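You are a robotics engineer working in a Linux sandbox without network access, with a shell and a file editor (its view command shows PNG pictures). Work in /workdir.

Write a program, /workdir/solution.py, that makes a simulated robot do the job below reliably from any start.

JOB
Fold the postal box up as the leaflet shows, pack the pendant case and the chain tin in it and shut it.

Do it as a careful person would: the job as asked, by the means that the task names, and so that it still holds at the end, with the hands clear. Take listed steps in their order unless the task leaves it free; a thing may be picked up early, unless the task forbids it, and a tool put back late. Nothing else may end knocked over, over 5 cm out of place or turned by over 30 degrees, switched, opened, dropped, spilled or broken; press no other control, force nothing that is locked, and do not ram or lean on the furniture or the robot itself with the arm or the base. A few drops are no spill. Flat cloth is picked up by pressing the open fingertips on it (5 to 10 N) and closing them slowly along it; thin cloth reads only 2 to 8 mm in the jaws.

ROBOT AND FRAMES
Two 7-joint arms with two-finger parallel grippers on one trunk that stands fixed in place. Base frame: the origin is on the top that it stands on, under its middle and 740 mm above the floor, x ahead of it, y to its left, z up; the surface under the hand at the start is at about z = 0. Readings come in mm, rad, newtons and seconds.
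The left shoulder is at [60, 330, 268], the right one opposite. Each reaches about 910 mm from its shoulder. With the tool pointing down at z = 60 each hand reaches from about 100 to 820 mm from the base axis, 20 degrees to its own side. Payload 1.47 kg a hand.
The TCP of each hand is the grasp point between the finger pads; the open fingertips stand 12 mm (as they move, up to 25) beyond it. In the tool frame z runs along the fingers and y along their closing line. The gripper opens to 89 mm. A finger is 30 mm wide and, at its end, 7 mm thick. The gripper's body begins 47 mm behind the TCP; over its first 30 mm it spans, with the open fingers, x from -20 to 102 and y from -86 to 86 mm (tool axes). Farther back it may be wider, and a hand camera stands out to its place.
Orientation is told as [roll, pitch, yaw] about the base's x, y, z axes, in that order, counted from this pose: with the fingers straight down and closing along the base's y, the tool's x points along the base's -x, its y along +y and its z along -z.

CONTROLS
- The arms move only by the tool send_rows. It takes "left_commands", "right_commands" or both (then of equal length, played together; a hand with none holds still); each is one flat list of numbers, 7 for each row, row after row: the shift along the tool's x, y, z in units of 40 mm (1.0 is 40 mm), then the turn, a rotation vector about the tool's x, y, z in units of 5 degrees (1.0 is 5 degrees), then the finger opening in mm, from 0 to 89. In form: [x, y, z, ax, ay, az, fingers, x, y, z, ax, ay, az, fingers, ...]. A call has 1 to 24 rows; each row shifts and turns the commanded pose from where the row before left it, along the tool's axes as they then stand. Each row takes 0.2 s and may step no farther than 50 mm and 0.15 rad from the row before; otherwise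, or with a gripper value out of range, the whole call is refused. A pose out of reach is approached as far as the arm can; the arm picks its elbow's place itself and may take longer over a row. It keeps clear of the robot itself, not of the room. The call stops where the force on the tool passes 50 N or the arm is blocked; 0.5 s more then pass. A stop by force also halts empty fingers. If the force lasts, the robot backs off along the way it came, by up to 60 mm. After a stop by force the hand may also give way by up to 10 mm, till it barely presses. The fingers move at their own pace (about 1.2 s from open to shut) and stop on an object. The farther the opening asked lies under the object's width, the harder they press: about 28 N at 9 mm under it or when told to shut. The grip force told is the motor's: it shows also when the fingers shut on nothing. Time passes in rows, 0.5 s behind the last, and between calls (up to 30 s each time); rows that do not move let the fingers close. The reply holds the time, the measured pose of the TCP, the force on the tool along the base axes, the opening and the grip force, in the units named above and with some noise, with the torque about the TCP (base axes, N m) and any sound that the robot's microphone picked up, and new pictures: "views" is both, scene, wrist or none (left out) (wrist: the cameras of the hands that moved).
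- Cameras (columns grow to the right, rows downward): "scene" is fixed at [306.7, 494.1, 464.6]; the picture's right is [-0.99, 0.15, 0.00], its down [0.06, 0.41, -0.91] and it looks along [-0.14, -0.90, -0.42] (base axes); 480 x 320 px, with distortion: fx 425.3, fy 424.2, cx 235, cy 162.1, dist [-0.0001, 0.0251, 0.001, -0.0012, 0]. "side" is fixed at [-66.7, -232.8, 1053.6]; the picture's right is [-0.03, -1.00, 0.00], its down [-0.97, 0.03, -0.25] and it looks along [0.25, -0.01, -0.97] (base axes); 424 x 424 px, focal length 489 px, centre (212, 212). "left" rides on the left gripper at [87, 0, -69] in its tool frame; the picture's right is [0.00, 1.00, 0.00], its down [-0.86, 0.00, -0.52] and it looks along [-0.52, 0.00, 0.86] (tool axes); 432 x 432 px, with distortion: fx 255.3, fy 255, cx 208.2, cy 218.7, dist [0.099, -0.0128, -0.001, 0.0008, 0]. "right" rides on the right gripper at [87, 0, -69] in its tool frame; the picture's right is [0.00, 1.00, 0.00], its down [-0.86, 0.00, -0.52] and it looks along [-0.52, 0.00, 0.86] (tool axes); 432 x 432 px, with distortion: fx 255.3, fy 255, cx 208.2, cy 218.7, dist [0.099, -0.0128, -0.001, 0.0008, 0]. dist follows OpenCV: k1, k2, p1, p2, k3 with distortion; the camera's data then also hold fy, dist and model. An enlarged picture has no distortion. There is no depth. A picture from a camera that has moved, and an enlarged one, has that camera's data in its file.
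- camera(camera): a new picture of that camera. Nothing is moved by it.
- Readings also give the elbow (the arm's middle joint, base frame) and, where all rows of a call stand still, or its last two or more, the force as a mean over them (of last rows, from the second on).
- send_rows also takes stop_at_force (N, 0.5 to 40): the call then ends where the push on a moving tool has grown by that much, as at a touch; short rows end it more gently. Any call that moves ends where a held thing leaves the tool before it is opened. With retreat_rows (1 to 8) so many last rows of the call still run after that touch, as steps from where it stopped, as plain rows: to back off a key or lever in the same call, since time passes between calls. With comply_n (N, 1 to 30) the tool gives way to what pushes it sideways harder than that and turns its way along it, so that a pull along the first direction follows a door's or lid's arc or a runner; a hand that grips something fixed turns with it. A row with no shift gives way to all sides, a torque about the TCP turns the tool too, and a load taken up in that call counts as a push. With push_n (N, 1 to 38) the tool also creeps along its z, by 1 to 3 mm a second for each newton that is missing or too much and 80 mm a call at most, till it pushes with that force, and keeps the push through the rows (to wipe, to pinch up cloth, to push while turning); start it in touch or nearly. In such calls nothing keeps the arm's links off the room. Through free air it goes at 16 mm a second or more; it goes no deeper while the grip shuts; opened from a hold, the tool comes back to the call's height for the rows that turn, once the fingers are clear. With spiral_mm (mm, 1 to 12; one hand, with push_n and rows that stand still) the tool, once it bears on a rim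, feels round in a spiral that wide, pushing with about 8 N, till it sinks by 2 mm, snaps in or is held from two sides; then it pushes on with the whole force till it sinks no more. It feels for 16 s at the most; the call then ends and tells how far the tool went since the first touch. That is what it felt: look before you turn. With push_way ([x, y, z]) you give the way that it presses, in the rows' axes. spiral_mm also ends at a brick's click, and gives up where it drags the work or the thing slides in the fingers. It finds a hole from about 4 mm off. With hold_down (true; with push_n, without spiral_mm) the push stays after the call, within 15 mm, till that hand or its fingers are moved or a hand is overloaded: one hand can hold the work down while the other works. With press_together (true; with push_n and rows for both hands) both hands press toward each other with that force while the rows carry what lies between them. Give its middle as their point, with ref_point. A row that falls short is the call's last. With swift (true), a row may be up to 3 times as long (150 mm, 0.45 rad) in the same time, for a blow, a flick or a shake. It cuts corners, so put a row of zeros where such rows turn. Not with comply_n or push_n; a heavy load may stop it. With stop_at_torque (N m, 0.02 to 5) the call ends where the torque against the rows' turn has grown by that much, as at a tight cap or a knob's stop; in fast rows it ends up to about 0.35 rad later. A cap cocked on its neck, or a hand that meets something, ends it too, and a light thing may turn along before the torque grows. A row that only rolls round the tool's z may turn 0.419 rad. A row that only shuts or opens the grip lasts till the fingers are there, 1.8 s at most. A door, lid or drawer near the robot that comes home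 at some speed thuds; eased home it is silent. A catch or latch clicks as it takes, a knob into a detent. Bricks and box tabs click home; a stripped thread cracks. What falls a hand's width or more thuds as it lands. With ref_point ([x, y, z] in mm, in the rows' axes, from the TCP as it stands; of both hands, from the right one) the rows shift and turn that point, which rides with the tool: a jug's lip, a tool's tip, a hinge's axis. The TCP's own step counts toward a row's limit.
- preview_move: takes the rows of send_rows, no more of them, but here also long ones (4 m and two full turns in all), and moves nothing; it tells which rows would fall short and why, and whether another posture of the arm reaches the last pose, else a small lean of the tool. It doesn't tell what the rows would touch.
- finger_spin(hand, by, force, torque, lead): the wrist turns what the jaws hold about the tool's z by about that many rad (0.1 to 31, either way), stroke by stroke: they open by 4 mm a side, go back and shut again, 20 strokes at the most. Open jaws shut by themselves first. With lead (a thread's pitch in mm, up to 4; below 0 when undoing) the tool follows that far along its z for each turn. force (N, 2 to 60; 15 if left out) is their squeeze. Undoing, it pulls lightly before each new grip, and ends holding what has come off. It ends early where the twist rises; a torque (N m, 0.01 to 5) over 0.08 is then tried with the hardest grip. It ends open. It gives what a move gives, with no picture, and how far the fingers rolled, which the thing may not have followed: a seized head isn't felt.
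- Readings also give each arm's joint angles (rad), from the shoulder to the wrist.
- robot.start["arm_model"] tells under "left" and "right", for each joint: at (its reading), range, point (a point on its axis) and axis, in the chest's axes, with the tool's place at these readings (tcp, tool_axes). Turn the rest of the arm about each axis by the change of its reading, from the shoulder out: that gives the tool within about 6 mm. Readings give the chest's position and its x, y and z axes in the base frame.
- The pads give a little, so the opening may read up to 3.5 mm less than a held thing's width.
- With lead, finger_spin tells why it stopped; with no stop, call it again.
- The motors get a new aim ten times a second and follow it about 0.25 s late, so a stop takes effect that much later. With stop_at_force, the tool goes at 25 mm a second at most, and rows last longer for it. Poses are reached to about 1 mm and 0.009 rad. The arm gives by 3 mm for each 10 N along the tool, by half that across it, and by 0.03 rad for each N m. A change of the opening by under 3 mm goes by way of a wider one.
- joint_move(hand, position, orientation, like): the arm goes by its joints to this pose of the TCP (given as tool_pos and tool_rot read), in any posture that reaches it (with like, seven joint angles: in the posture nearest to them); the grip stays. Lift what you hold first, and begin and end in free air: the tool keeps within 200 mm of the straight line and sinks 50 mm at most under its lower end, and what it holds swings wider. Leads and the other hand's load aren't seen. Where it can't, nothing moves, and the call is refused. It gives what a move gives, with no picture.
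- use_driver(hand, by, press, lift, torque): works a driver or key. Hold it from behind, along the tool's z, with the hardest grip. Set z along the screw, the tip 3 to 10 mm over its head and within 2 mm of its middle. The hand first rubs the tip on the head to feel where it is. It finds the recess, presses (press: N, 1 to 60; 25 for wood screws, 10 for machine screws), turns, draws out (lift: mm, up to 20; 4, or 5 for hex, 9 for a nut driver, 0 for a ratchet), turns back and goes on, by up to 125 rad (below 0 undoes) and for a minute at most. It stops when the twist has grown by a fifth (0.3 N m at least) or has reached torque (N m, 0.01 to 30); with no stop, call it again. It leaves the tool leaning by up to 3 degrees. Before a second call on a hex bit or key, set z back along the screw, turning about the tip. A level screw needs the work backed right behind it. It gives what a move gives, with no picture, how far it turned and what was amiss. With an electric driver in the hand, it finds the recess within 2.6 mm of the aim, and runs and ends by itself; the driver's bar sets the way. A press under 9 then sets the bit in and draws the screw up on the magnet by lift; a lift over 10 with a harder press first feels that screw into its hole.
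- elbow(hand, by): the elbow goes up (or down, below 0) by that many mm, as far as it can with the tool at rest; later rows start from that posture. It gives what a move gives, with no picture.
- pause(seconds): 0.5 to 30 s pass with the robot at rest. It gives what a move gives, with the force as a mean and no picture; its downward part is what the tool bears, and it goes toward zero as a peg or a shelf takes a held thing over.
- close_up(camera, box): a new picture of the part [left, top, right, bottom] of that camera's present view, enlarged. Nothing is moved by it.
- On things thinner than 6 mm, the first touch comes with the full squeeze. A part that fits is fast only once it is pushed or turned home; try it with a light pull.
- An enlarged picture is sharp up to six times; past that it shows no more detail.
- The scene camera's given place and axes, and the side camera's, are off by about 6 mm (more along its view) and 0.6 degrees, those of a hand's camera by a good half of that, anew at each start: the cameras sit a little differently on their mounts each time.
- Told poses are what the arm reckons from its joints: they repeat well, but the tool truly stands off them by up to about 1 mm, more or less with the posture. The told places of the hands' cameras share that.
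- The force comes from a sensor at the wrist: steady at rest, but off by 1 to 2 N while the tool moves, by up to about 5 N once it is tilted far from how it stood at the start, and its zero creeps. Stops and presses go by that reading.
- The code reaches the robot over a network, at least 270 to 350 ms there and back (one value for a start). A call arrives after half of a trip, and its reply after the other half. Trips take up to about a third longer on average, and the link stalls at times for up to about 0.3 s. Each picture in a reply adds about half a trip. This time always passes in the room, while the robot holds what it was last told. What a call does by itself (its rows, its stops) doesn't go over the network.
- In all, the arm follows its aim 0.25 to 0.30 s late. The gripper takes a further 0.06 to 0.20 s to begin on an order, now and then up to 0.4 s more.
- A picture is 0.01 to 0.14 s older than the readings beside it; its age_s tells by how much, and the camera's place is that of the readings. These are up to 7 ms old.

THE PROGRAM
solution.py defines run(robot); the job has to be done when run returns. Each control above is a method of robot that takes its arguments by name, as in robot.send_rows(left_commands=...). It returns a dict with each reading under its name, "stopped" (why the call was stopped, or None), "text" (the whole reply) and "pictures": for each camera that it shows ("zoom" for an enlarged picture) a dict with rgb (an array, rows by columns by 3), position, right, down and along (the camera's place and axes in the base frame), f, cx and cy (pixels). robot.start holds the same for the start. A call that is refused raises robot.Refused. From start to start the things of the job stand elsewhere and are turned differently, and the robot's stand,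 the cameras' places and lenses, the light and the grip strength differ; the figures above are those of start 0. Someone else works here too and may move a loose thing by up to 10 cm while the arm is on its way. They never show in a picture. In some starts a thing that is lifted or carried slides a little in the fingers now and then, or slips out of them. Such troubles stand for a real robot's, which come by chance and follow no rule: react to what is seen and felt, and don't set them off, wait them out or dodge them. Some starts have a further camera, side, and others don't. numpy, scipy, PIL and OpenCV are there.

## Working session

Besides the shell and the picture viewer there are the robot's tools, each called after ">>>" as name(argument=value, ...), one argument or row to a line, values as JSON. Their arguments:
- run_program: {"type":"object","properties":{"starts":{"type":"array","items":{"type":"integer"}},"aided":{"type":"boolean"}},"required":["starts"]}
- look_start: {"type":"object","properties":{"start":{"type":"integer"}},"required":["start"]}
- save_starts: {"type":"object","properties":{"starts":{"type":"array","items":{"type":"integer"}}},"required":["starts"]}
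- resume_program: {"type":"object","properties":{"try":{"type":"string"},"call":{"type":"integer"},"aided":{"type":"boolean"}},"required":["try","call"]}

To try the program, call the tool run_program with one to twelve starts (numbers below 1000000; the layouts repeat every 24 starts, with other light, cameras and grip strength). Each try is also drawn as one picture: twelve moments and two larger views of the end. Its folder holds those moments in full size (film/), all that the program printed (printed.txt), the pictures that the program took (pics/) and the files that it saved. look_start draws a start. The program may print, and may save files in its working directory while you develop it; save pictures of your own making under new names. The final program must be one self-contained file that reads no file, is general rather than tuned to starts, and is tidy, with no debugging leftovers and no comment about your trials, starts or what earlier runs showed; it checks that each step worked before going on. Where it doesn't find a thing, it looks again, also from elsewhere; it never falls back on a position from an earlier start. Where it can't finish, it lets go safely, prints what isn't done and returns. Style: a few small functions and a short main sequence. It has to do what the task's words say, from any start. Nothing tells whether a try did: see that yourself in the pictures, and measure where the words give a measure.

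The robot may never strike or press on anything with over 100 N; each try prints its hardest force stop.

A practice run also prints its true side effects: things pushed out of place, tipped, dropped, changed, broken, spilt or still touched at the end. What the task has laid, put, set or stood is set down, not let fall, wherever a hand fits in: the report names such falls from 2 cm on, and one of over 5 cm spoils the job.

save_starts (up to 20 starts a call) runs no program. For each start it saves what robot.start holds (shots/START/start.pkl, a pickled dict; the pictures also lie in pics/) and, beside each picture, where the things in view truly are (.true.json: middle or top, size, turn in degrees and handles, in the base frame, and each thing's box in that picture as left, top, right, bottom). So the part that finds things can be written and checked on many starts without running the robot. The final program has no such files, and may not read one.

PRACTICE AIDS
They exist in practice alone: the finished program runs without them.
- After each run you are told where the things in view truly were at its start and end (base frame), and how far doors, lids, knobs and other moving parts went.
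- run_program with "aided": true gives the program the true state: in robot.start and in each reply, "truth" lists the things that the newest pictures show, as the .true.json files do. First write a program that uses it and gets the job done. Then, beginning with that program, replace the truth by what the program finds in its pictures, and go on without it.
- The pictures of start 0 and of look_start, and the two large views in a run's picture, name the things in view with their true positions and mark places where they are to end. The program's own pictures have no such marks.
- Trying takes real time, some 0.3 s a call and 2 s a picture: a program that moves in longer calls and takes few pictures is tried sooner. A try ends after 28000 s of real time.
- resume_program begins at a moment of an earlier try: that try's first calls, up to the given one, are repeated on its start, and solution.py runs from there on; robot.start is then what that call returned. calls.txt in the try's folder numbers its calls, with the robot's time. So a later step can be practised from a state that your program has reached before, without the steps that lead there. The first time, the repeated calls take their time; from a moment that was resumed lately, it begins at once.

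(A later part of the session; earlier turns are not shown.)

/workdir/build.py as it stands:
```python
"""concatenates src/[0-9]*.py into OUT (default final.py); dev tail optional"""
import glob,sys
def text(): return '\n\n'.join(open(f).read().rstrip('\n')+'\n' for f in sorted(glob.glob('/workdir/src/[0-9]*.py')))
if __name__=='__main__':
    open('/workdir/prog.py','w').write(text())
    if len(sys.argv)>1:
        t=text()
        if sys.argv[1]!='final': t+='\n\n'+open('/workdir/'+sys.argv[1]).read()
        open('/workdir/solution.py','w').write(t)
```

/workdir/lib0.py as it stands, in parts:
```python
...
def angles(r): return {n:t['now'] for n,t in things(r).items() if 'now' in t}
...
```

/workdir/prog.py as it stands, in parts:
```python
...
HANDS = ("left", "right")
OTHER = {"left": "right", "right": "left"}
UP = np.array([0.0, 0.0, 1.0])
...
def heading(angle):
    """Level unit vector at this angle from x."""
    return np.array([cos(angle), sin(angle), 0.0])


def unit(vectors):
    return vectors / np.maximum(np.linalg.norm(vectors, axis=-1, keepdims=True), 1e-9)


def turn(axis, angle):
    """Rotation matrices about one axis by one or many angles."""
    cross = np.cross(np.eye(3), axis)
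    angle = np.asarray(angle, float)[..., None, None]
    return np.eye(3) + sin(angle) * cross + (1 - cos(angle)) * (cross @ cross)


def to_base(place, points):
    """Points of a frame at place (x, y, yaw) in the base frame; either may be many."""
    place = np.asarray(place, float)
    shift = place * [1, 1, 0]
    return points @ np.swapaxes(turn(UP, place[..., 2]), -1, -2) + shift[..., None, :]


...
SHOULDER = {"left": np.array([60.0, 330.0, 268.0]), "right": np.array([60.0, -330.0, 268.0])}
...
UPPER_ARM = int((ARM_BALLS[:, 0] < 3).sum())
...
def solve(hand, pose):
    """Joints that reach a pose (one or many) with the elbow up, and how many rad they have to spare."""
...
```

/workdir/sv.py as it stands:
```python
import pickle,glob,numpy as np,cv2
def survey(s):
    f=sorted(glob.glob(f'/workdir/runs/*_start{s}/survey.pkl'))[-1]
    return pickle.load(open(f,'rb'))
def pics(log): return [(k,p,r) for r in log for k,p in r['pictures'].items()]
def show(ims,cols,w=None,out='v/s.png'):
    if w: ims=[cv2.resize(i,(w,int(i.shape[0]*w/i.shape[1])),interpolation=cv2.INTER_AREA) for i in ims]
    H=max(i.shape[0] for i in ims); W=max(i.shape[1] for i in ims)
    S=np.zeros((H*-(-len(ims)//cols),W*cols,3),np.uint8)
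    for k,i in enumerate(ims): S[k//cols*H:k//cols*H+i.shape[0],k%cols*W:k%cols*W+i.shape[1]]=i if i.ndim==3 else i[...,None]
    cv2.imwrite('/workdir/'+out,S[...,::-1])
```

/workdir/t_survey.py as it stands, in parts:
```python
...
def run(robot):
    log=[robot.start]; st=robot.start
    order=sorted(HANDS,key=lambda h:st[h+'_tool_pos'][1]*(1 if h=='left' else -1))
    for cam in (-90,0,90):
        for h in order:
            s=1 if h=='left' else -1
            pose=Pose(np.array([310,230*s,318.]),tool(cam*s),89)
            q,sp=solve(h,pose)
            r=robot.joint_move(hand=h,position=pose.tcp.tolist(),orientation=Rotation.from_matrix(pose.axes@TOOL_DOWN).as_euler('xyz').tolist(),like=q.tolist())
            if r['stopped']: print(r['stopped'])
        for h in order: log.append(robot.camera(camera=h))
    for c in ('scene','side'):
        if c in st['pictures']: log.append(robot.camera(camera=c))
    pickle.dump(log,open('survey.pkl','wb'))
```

```bash
cd /workdir && cat > src/2_box.py <<'EOF'
# ---------------------------------------------------------------- the box

# The box frame stands under the middle of the floor, x to the right side and y toward the lid.
# A panel hangs on its parent by a crease that lies `start` from that middle toward the heading `out`.
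Panel = namedtuple("Panel", "parent out start outline")
CARD = 3.0
WALL_TOP = 54.6


def mirrored(half):
    return half + [(-x, y) for x, y in half[::-1]]


def cut_out():
    """The panels of the flat blank, each after its parent."""
    panels = {
        "floor": Panel(None, 0, 0, mirrored([(86.5, -71.6), (86.5, 71.6)])),
        "front wall": Panel("floor", -90, 71.6, mirrored([(88, -71.6), (88, -123.2)])),
        "wall top": Panel("front wall", -90, 123.2, mirrored([(84, -123.2), (84, -130)])),
        "inner wall": Panel("wall top", -90, 130, mirrored([(84, -130), (81.5, -179)])),
        "back wall": Panel("floor", 90, 71.6, mirrored([(86.5, 71.6), (86.5, 122.6)])),
        "lid": Panel("back wall", 90, 122.6, mirrored([(82.5, 122.6), (82.5, 255.7)])),
        "flap": Panel("lid", 90, 255.7, mirrored([(77.5, 255.7), (65.5, 298.5)])),
    }
    side = np.array([(86.5, -68.5), (138, -68.5), (138, 68.5), (86.5, 68.5)])
    ear = np.array([(89.8, 68.3), (136, 68.3), (136, 107), (126, 127), (89.8, 127)])
    wing = np.array([(82, 128), (98, 135), (112, 152), (125, 174), (125, 231), (82, 247.5)])
    for name, across, out in (("right", 1, 0), ("left", -1, 180)):
        panels[f"{name} side"] = Panel("floor", out, 86.5, side * [across, 1])
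        panels[f"{name} front ear"] = Panel(f"{name} side", -90, 68.3, ear * [across, -1])
        panels[f"{name} back ear"] = Panel(f"{name} side", 90, 68.3, ear * [across, 1])
        panels[f"{name} wing"] = Panel("lid", out, 82, wing * [across, 1])
    return panels


PANELS = cut_out()


def fold(angles):
    """For each panel, the rotation and shift that take it from the flat blank to these fold angles."""
    moves = {None: (np.eye(3), np.zeros(3))}
    for name, panel in PANELS.items():
        spin, shift = moves[panel.parent]
        own = turn(heading(panel.out - 90), angles.get(name, 0.0))
        crease = heading(panel.out) * panel.start + UP * CARD / 2
        moves[name] = spin @ own, shift + spin @ (crease - own @ crease)
    return moves


@lru_cache(None)
def flat_rim(name, spacing):
    """Corners of a flat panel in its mid plane, and points along its rim with their directions."""
    corners = np.array([(x, y, CARD / 2) for x, y in PANELS[name].outline])
    points, directions = [], []
    for start, end in zip(corners, np.roll(corners, -1, axis=0)):
        count = int(np.ceil(np.linalg.norm(end - start) / spacing))
        points += [start + (end - start) * (k + 0.5) / count for k in range(count)]
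        directions += [unit(end - start)] * count
    return corners, np.array(points), np.array(directions)


def shape(angles, spacing=8):
    """The folded box: corners by panel, and rim points with their directions and panel normals."""
    moves, corners, points, directions, normals = fold(angles), [], [], [], []
    for name in PANELS:
        (spin, shift), (flat_corners, rim, along) = moves[name], flat_rim(name, spacing)
        corners.append(flat_corners @ spin.T + shift)
        points.append(rim @ spin.T + shift)
        directions.append(along @ spin.T)
        normals.append(np.tile(spin[:, 2], (len(rim), 1)))
    return corners, np.vstack(points), np.vstack(directions), np.vstack(normals)


def box_points(angles):
    """A few hundred points that outline the folded box."""
    corners, rim, _, _ = shape(angles, 30)
    return np.vstack(corners + [rim])
EOF
cat > src/3_see.py <<'EOF'
# ---------------------------------------------------------------- pictures

def chroma(rgb):
    """Log of red over green, log of blue over green, and log of green."""
    red, green, blue = np.moveaxis(np.log(cv2.GaussianBlur(rgb, (0, 0), 1.0) + 1), -1, 0)
    return np.stack([red - green, blue - green, green], axis=-1)


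def table_colour(pictures):
    """The colour that one camera gives to the green table."""
    colours = np.vstack([chroma(p["rgb"].astype(np.float32))[::3, ::3].reshape(-1, 3) for p in pictures])
    colours = colours[colours[:, 2] > 3.9]
    greenness = -colours[:, :2].mean(axis=1)
    return np.median(colours[greenness > np.percentile(greenness, 92) - 0.03], axis=0)


class View:
    """A picture without distortion, sorted by colour against the table's green."""

    def __init__(self, camera, picture, table, mount):
        self.camera, self.mount = camera, mount
        self.lens = np.array([[picture["f"], 0, picture["cx"]], [0, picture.get("fy", picture["f"]), picture["cy"]], [0, 0, 1]])
        self.position = np.array(picture["position"], float)
        self.axes = np.stack([picture[key] for key in ("right", "down", "along")], axis=1)
        rgb = cv2.undistort(picture["rgb"].astype(np.float32), self.lens, np.array(picture.get("dist", [0.0] * 5), float))
        red, blue, light = np.moveaxis(chroma(rgb) - [table[0], table[1], 0], -1, 0)
        self.seen = rgb.max(axis=-1) > 0
        self.table = (abs(red) < 0.07) & (abs(blue) < 0.07) & (light > 3.3)
        light = light - (np.median(light[self.table]) if self.table.sum() > 3000 else table[2])
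        self.card = (red > 0.12) & (abs(red - blue - 0.27) < 0.095) | (light > 0.6) & (rgb.min(axis=-1) > 235)
        self.wood = abs(red - blue - 0.52) < 0.14
        self.white = (red > 0.08) & (red - blue < 0.19) & (light > 0.35)
        self.black = (red > 0.06) & (blue > 0.07) & (light < 0.15)
        self.dark = self.seen & (light < -0.35)
        self.warmth = cv2.GaussianBlur(rgb[..., 0] * np.exp(-table[0]) - rgb[..., 1], (0, 0), 0.7).astype(np.float32)

    def placed(self, mount=None):
        """Position and axes of the camera with its mount's error (mm and degrees) taken out."""
        mount = self.mount if mount is None else mount
        return self.position + self.axes @ mount[:3], self.axes @ Rotation.from_rotvec(np.radians(mount[3:])).as_matrix()

    def project(self, points, mount=None):
        position, axes = self.placed(mount)
        local = (points - position) @ axes
        return local[..., :2] / np.maximum(local[..., 2:], 10) * np.diag(self.lens)[:2] + self.lens[:2, 2]

    def on_level(self, pixels, height):
        """Where the rays through these pixels meet a level plane."""
        position, axes = self.placed()
        rays = np.c_[pixels, np.ones(len(pixels))] @ np.linalg.inv(self.lens).T @ axes.T
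        return position + rays * (height - position[2]) / np.minimum(rays[:, 2:], -1e-3)


def sample(image, pixels):
    """The image at these pixels, 0 outside it."""
    pixels = np.clip(pixels, -9, 9999).astype(np.float32)
    return cv2.remap(image.astype(np.float32), pixels[..., 0], pixels[..., 1], cv2.INTER_LINEAR)


def silhouette(view, place, corners):
    mask = np.zeros(view.table.shape, np.uint8)
    for panel in corners:
        cv2.fillPoly(mask, [np.round(view.project(to_base(place, panel)) * 16).astype(np.int32)], 1, shift=4)
    return mask


def find_edges(view, place, angles, reach):
    """Rim points that show against the table: their numbers, the pixels where the card's mid plane
    ends in the picture, and the outward directions there. Looks `reach` mm to either side."""
    corners, points, directions, normals = shape(angles)
    pixels, ahead, face = (view.project(to_base(place, points + step)) for step in (0, directions, normals * CARD / 2))
    outward = unit(ahead - pixels)[:, ::-1] * [1, -1]
    covered = sample(silhouette(view, place, corners), pixels[:, None] + outward[:, None] * np.c_[[-5, -2.5, 2.5, 5]])
    outward *= np.sign(covered[:, 1] - covered[:, 2])[:, None]
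    chosen = np.flatnonzero(abs(covered @ [1, 1, -1, -1]) > 1.7)
    if len(chosen) == 0:
        return chosen, pixels[chosen], outward[chosen]
    pixels, outward, face = pixels[chosen], outward[chosen], face[chosen]
    half = abs(((face - pixels) * outward).sum(axis=1))
    scale = view.lens[0, 0] / np.linalg.norm(to_base(place, points[chosen]) - view.position, axis=1)
    steps = np.arange(-int(reach * scale.max()) - 6, int(reach * scale.max()) + 7)
    line = pixels[:, None] + outward[:, None] * (half[:, None] + steps)[..., None]
    warmth = sample(view.warmth, line)
    fall = warmth[:, 2:-4] - warmth[:, 4:-2]
    allowed = sample(view.card, line)[:, :-6] * sample(view.table, line)[:, 6:] > 0.3
    allowed &= abs(steps[3:-3]) <= reach * scale[:, None] + 1
    best = np.argmax((fall * allowed / (1 + abs(steps[3:-3]) / 20))[:, 1:-1], axis=1) + 1
    before, peak, after = (fall[np.arange(len(best)), best + k] for k in (-1, 0, 1))
    found = allowed[np.arange(len(best)), best] & (peak > 4) & (peak >= np.maximum(before, after))
    offset = steps[best + 3] + 0.5 * (after - before) / np.maximum(2 * peak - before - after, 1e-3)
    return chosen[found], (pixels + outward * offset[:, None])[found], outward[found]


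def mismatch(views, place, angles):
    """Pixels of table inside the box's outline and of card outside it, and the pixels that agree."""
    corners, wrong, right = shape(angles)[0], 0, 0
    for view in views:
        inside = silhouette(view, place, corners) > 0
        wrong += (view.table & inside).sum() + (view.card & ~inside).sum()
        right += (view.card & inside).sum()
    return wrong, right


class Tracker:
    """Fits the box to the hand cameras' views, and learns the errors of their mounts on the way."""

    def __init__(self):
        self.mounts = np.zeros(12)
        self.certainty = np.diag(np.tile([2.5, 2.5, 2.5, 0.3, 0.3, 0.3], 2) ** -2.0)

    def mount(self, camera):
        return self.mounts.reshape(2, 6)[HANDS.index(camera)] if camera in HANDS else np.zeros(6)

    @staticmethod
    def residuals(state, angles, loose, views, edges):
        points = to_base(state[12:15], shape({**angles, **dict(zip(loose, state[15:]))})[1])
        mounts = dict(zip(HANDS, state[:12].reshape(2, 6)))
        return np.concatenate([((view.project(points[chosen], mounts[view.camera]) - pixels) * outward).sum(axis=1)
                               for view, (chosen, pixels, outward) in zip(views, edges)])

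    def fit(self, views, place, angles, loose=(), reaches=(16, 10, 6, 3, 3), learn=False):
        """The place, the angles (those in `loose` may change) and how far off the place may be."""
        prior = np.r_[self.mounts, place, [angles.get(name, 0.0) for name in loose]]
        weight = np.diag(np.r_[np.zeros(12), np.r_[40, 40, 15, [12.0] * len(loose)] ** -2.0])
        weight[:12, :12] = self.certainty
        state = prior.copy()
        for reach in reaches:
            now = {**angles, **dict(zip(loose, state[15:]))}
            for view in views:
                view.mount = state[:12].reshape(2, 6)[HANDS.index(view.camera)].copy()
            edges = [find_edges(view, state[12:15], now, reach) for view in views]
            errors = self.residuals(state, angles, loose, views, edges)
            slopes = np.array([self.residuals(state + 0.1 * step, angles, loose, views, edges) - errors
                               for step in np.eye(len(state))]).T / 0.1
            change = np.zeros(len(state))
            for width in (reach, reach / 2, reach / 4):
                trust = 0.15 / (1 + ((errors + slopes @ change) / width) ** 2) ** 2
                total = weight + slopes.T * trust @ slopes
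                change = np.linalg.solve(total, weight @ (prior - state) - slopes.T * trust @ errors)
            state += change
        spread = np.linalg.inv(total)
        if learn:
            self.mounts[:], self.certainty = state[:12], np.linalg.inv(spread[:12, :12])
        doubt = np.sqrt(np.diag(spread)[12:15] @ [1, 1, 4])
        return state[12:15], {**angles, **dict(zip(loose, state[15:]))}, doubt
EOF
python3 build.py; cat > t_see.py <<'EOF'
from sv import *
from prog import *
import lay
np.set_printoptions(precision=2,suppress=True)
def views_of(log,tr):
    ps=pics(log); col={c:table_colour([p for k,p,r in ps if k==c]) for c in {k for k,p,r in ps}}
    return [View(k,p,col[k],tr.mount(k)) for k,p,r in ps]
def paint(v):
    im=np.zeros(v.table.shape+(3,),np.uint8)+90
    for m,c in ((v.dark,(0,0,0)),(v.black,(120,0,160)),(v.white,(255,255,255)),(v.table,(0,140,0)),(v.card,(240,200,120)),(v.wood,(170,70,0))): im[m]=c
    return im
if __name__=='__main__':
    ims=[]
    for s in (2,7,8,9):
        V=views_of(survey(s),Tracker()); ims+=[paint(v) for v in V[4:10]]
    show(ims,6,250)
EOF
python3 t_see.py
```

```text
(no output)
```

View /workdir/v/s.png

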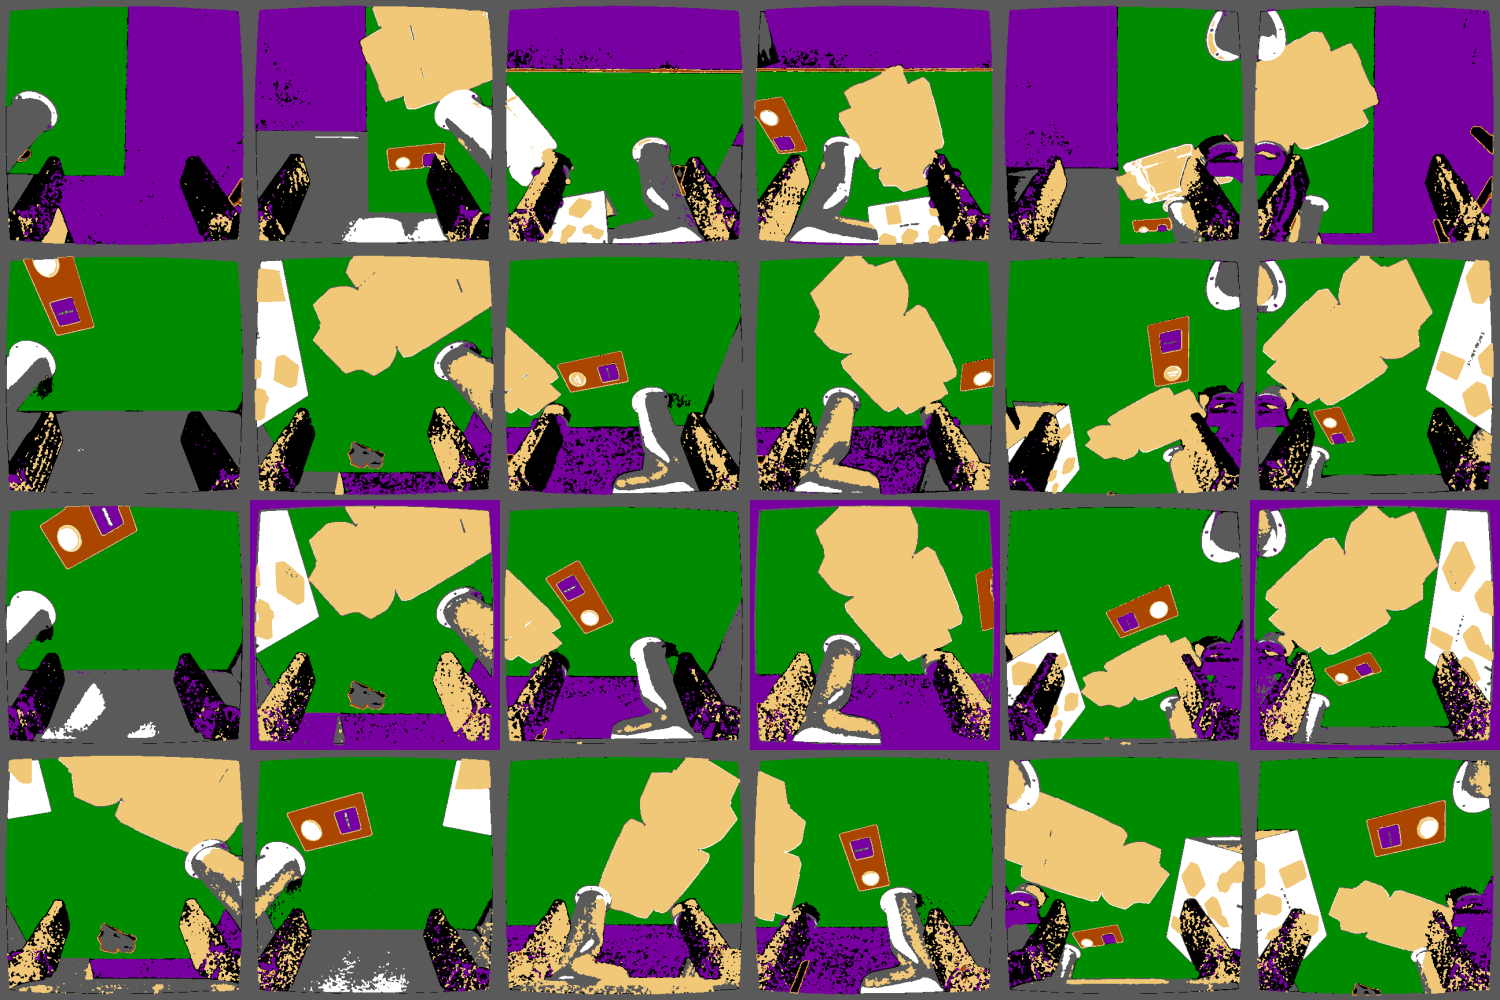

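```bash
cd /workdir && python3 - <<'EOF'
s=open('src/3_see.py').read()
a=s.index("        self.seen = rgb.max"); b=s.index("        self.warmth =")
s=s[:a]+"""        self.seen = ndimage.binary_erosion(rgb.max(axis=-1) > 0, iterations=3)
        self.table = self.seen & (abs(red) < 0.07) & (abs(blue) < 0.07) & (light > 3.1)
        light = light - (np.median(light[self.table]) if self.table.sum() > 3000 else table[2])
        self.card = self.seen & (red > 0.11) & ((abs(red - blue - 0.27) < 0.1) & (light > -0.4) | (rgb[..., 0] > 240))
        self.wood = self.seen & (abs(red - blue - 0.52) < 0.14) & (light > -0.4)
        self.white = self.seen & (red > 0.06) & (red - blue < 0.24) & (light > 0.35)
        self.black = self.seen & (red > 0.06) & (blue > 0.06) & (light < 0.15)
        self.dark = self.seen & (light < -0.5)
"""+s[b:]
open('src/3_see.py','w').write(s)
EOF
cat > src/4_room.py <<'EOF'
# ---------------------------------------------------------------- the room

CELL = 4.0
CORNER = np.array([-400.0, -900.0])
GRID = np.stack(np.meshgrid(np.arange(290) * CELL + CORNER[0], np.arange(450) * CELL + CORNER[1], 0, indexing="ij"), -1)[:, :, 0]
# The robot's own columns and camera pole, as rods with two ends and a radius.
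FIXTURES = np.array([(60, 330, 0, 60, 330, 270, 62), (60, -330, 0, 60, -330, 270, 62), (0, 0, 0, 0, 0, 50, 54),
                     (-100, 0, 90, 48, 0, 90, 40), (0, 0, 110, -138, 0, 690, 26)], float)
BOARD = np.array([(-50, -95, 9), (50, -95, 9), (50, 95, 9), (-50, 95, 9)], float)
SHELF_EDGE, SHELF_HEIGHT = 415.0, 600.0


def cells(points):
    index = np.clip(np.round((points[..., :2] - CORNER) / CELL).astype(int), 0, np.array(GRID.shape[:2]) - 1)
    return index[..., 0], index[..., 1]


def footprint(polygons, place):
    mask = np.zeros(GRID.shape[:2], np.uint8)
    for polygon in polygons:
        cv2.fillPoly(mask, [np.stack(cells(to_base(place, polygon))[::-1], -1).astype(np.int32)], 1)
    return mask > 0


def votes(views, kind, height=0.0):
    """For each cell, how many views show this kind of colour at this height."""
    total = np.zeros(GRID.shape[:2])
    for view in views:
        points = GRID + UP * height
        near = np.linalg.norm(points - view.position, axis=-1) < 2.7 * (view.position[2] - height)
        total += near * (sample(getattr(view, kind), view.project(points)) > 0.5)
    return total


def search(evidence, polygons, yaws):
    """The place at which these polygons cover the most evidence, and the mean evidence there."""
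    best = (None, -np.inf)
    for yaw in yaws:
        half = int(max(np.linalg.norm(polygon[:, :2], axis=1).max() for polygon in polygons) / CELL) + 1
        pattern = np.zeros((2 * half + 1,) * 2, np.uint8)
        for polygon in polygons:
            cv2.fillPoly(pattern, [np.round(to_base((0, 0, yaw), polygon)[:, 1::-1] / CELL + half).astype(np.int32)], 1)
        score = cv2.filter2D(evidence.astype(np.float32), -1, pattern / pattern.sum(), borderType=cv2.BORDER_CONSTANT)
        if score.max() > best[1]:
            best = np.r_[GRID[np.unravel_index(score.argmax(), score.shape)][:2], yaw], score.max()
    return best


def search_box(views, angles):
    """A rough place of the box anywhere on the table, or None."""
    evidence = np.where(votes(views, "table") > 0, -1.0, np.minimum(votes(views, "card") - 0.5 * votes(views, "white"), 2) / 2)
    place, score = search(evidence, shape(angles)[0], range(-180, 180, 5))
    return place if score > 0.3 else None


def search_board(views):
    """The place of the wooden board that the things lie on, or None."""
    evidence = np.where(votes(views, "table", 9) > 0, -1.0, np.minimum(votes(views, "wood", 9), 1))
    place, score = search(evidence, [BOARD], range(0, 180, 3))
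    return place if score > 0.25 else None


def fixture_gap(points):
    gap = np.inf
    for rod in FIXTURES:
        span, offset = rod[3:6] - rod[:3], points - rod[:3]
        offset -= np.clip(offset @ span / (span @ span), 0, 1)[..., None] * span
        gap = np.minimum(gap, np.sqrt((offset * offset).sum(-1)) - rod[6])
    return gap


class Room:
    """Where the table bears, and how far each place is from what stands on or around it."""

    def __init__(self, views, box_cover, board):
        table = (votes(views, "table") > 0) | ndimage.binary_dilation(box_cover, iterations=3) & (votes(views, "card") > 0)
        table |= fixture_gap(GRID) < 45
        on_board = footprint([BOARD], board) if board is not None else np.zeros_like(table)
        table = ndimage.binary_closing(table | ndimage.binary_dilation(on_board, iterations=4), iterations=3)
        drop = ~table & (votes(views, "black") > 0) & (votes(views, "white") == 0)
        patches, count = ndimage.label(~ndimage.binary_closing(table | drop, iterations=4))
        small = np.bincount(patches.ravel(), minlength=count + 1)[patches] * CELL ** 2 < 220 ** 2
        self.support = ndimage.distance_transform_edt(table) * CELL - ndimage.distance_transform_edt(~table) * CELL
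        self.levels = [(height, ndimage.distance_transform_edt(~mask) * CELL - CELL / 2 if mask.any() else mask + 999.0)
                       for height, mask in ((30.0, on_board), (80.0, (patches > 0) & small), (999.0, (patches > 0) & ~small))]

    def things_gap(self, points):
        index = cells(points)
        return np.min([np.hypot(away[index], np.maximum(points[..., 2] - height, 0)) for height, away in self.levels], axis=0)

    def arm_gap(self, hand, balls):
        """Least gap between an arm (in one or many postures) and the room."""
        centres, radii = balls[0][..., UPPER_ARM:, :], balls[1][UPPER_ARM:]
        shelf = np.hypot(np.maximum(SHELF_EDGE - centres[..., 0], 0), np.maximum(SHELF_HEIGHT - centres[..., 2], 0))
        shoulder = np.linalg.norm(centres - SHOULDER[OTHER[hand]], axis=-1) - 115
        return (np.min([self.things_gap(centres), fixture_gap(centres), shelf, shoulder], axis=0) - radii).min(axis=-1)

    def box_gap(self, places, angles):
        """Least gap between the box (at one or many places) and the room; flat card slips under the robot."""
        outline = box_points(angles)
        points = to_base(places, outline)
        gap = self.things_gap(points).min(axis=-1)
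        if (outline[:, 2] > 5).any():
            gap = np.minimum(gap, fixture_gap(points[..., outline[:, 2] > 5, :]).min(axis=-1))
        return gap

    def bearing(self, places, points):
        """How far inside the table's edge the outermost of these points of the box frame lies."""
        return self.support[cells(to_base(places, np.array(points, float)))].min(axis=-1)
EOF
python3 build.py; cat > t_room.py <<'EOF'
from t_see import *
import time,sys
def wrist(log,tr):
    ps=[(k,p) for k,p,r in pics(log) if k in HANDS]; col={c:table_colour([p for k,p in ps if k==c]) for c in HANDS}
    return [View(k,p,col[k],tr.mount(k)) for k,p in ps]
def tru(log):
    T={}
    for r in log:
        for t in r.get('truth',[]): T[t['name']]=t
    return T
def boxpose(T):
    K={'postal box':(0,0),'postal box left side':(-86.5,0),'postal box right side':(86.5,0),'postal box back wall':(0,71.6),'postal box front wall':(0,-71.6),'postal box lid':(0,122.6),'postal box lid flap':(0,255.7)}
    a=np.array([K[n] for n in K if n in T]); w=np.array([T[n].get('pivot',T[n].get('centre'))[:2] for n in K if n in T])
    a0,w0=a-a.mean(0),w-w.mean(0); y=np.degrees(np.arctan2((a0[:,0]*w0[:,1]-a0[:,1]*w0[:,0]).sum(),(a0*w0).sum()))
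    return np.r_[w.mean(0)-turn(UP,y)[:2,:2]@a.mean(0),y]
def mapimg(room,place,angles={},k=1):
    im=np.zeros(GRID.shape[:2]+(3,),np.uint8); im[room.support>0]=(60,130,80)
    for (h,d),c in zip(room.levels,((170,90,20),(230,220,0),(200,200,220))): im[d<0]=c
    im[footprint(shape(angles)[0],place)]=(240,200,130); im[fixture_gap(GRID)<0]=(90,90,90)
    return im[::-1,::-1].copy()
def setup(s):
    log=survey(s); tr=Tracker(); V=wrist(log,tr)
    p0=search_box(V,{}); p,_,d=tr.fit(V[2:],p0,{},learn=True); b=search_board(V)
    return log,tr,V,p0,p,d,b,Room(V,footprint(shape({})[0],p),b)
if __name__=='__main__':
    ims=[]
    for s in map(int,sys.argv[1:]):
        t0=time.time(); log,tr,V,p0,p,d,b,room=setup(s); T=tru(log); tp=boxpose(T); tb=T['order board']
        print(s,'coarse',p0-tp,'fit',p-tp,round(d,2),'board',b[:2]-tb['centre'][:2],(b[2]-tb['yaw']+90)%180-90,'m',tr.mounts.round(1),round(time.time()-t0,1))
        ims.append(mapimg(room,p))
    show(ims,4,380)
EOF
python3 t_room.py 0 1 2 3 4 5 6 7 8 9 10 11
```

```text
0 coarse [-4.18  5.    0.12] fit [-0.   -0.33  0.11] 1.02 board [1. 1.] 0.0 m [ 0.6  1.2 -0.8 -0.4  0.1 -0.2  2.8 -0.6 -1.4  0.   0.3  0.1] 1.6
1 coarse [-1.09  1.59 -0.99] fit [-1.2   0.59 -0.28] 1.03 board [-3.  4.] -1.0 m [ 0.5  1.9 -5.9 -0.2  0.   0.   1.  -0.7  0.1 -0.1  0.2 -0. ] 1.5
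2 coarse [-1.8   3.4   0.63] fit [-2.24  0.37 -0.08] 1.17 board [-3.  0.] 0.0 m [ 1.3  1.6  4.7  0.   0.  -0.1 -0.3  0.1  0.1  0.1 -0.1 -0.2] 1.5
3 coarse [-0.02 -5.03  2.31] fit [ 0.49 -0.77  0.02] 0.92 board [ 1. -2.] 2.0 m [-2.7  4.6 -6.6 -0.4 -0.2  0.   1.2 -1.4 -0.3 -0.   0.1  0.2] 1.5
4 coarse [-3.62 -2.34  1.95] fit [ 0.94 -1.22 -0.08] 0.96 board [2. 1.] 1.0 m [-0.5 -0.8 -3.5  0.1 -0.1  0.2  1.1 -0.7  1.6  0.1  0.1 -0. ] 1.5
5 coarse [ 3.96 -3.    1.59] fit [ 0.04 -1.83  0.01] 0.87 board [-1. -4.] 1.0 m [ 0.3 -1.1  9.3 -0.   0.   0.2  2.  -0.5 -1.3 -0.3  0.3  0.1] 1.5
6 coarse [-5.36  0.29 -0.99] fit [ 1.3   0.38 -0.1 ] 1.04 board [-4. -1.] 0.0 m [ 1.4  0.5  2.2 -0.1  0.   0.2 -0.8  0.3  0.  -0.2 -0.1  0.4] 1.5
7 coarse [-6.42  0.44 -1.51] fit [-2.07 -0.75 -0.34] 0.89 board [-1.  1.] 0.0 m [ 0.5 -1.   0.7  0.1  0.   0.3  0.3 -2.3  1.3  0.   0.   0.1] 1.5
8 coarse [-0.56 -2.38  0.31] fit [ 0.65  1.1  -0.17] 0.85 board [2. 0.] 1.0 m [-1.1  3.4  6.6 -0.6 -0.1  0.1  1.8 -1.5 -0.3 -0.   0.3  0.1] 1.5
9 coarse [-0.41  3.37 -1.57] fit [-0.62 -0.77  0.02] 0.85 board [3. 2.] 1.0 m [-1.6  2.2 -2.9 -0.3 -0.1  0.1  2.3 -1.7  0.9  0.1  0.3 -0.1] 1.5
10 coarse [-2.68 -4.69  1.4 ] fit [-0.06 -0.32  0.01] 0.95 board [0. 1.] -1.0 m [-1.1 -0.1  3.4  0.1 -0.   0.  -0.5  1.4 -1.3 -0.3 -0.  -0.1] 1.5
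11 coarse [0.54 0.76 0.06] fit [ 0.08 -1.05 -0.06] 0.75 board [-1.  1.] 2.0 m [-0.1 -0.4  3.2 -0.1 -0.1  0.   0.5  0.7  1.6 -0.1 -0.   0.1] 1.5
```

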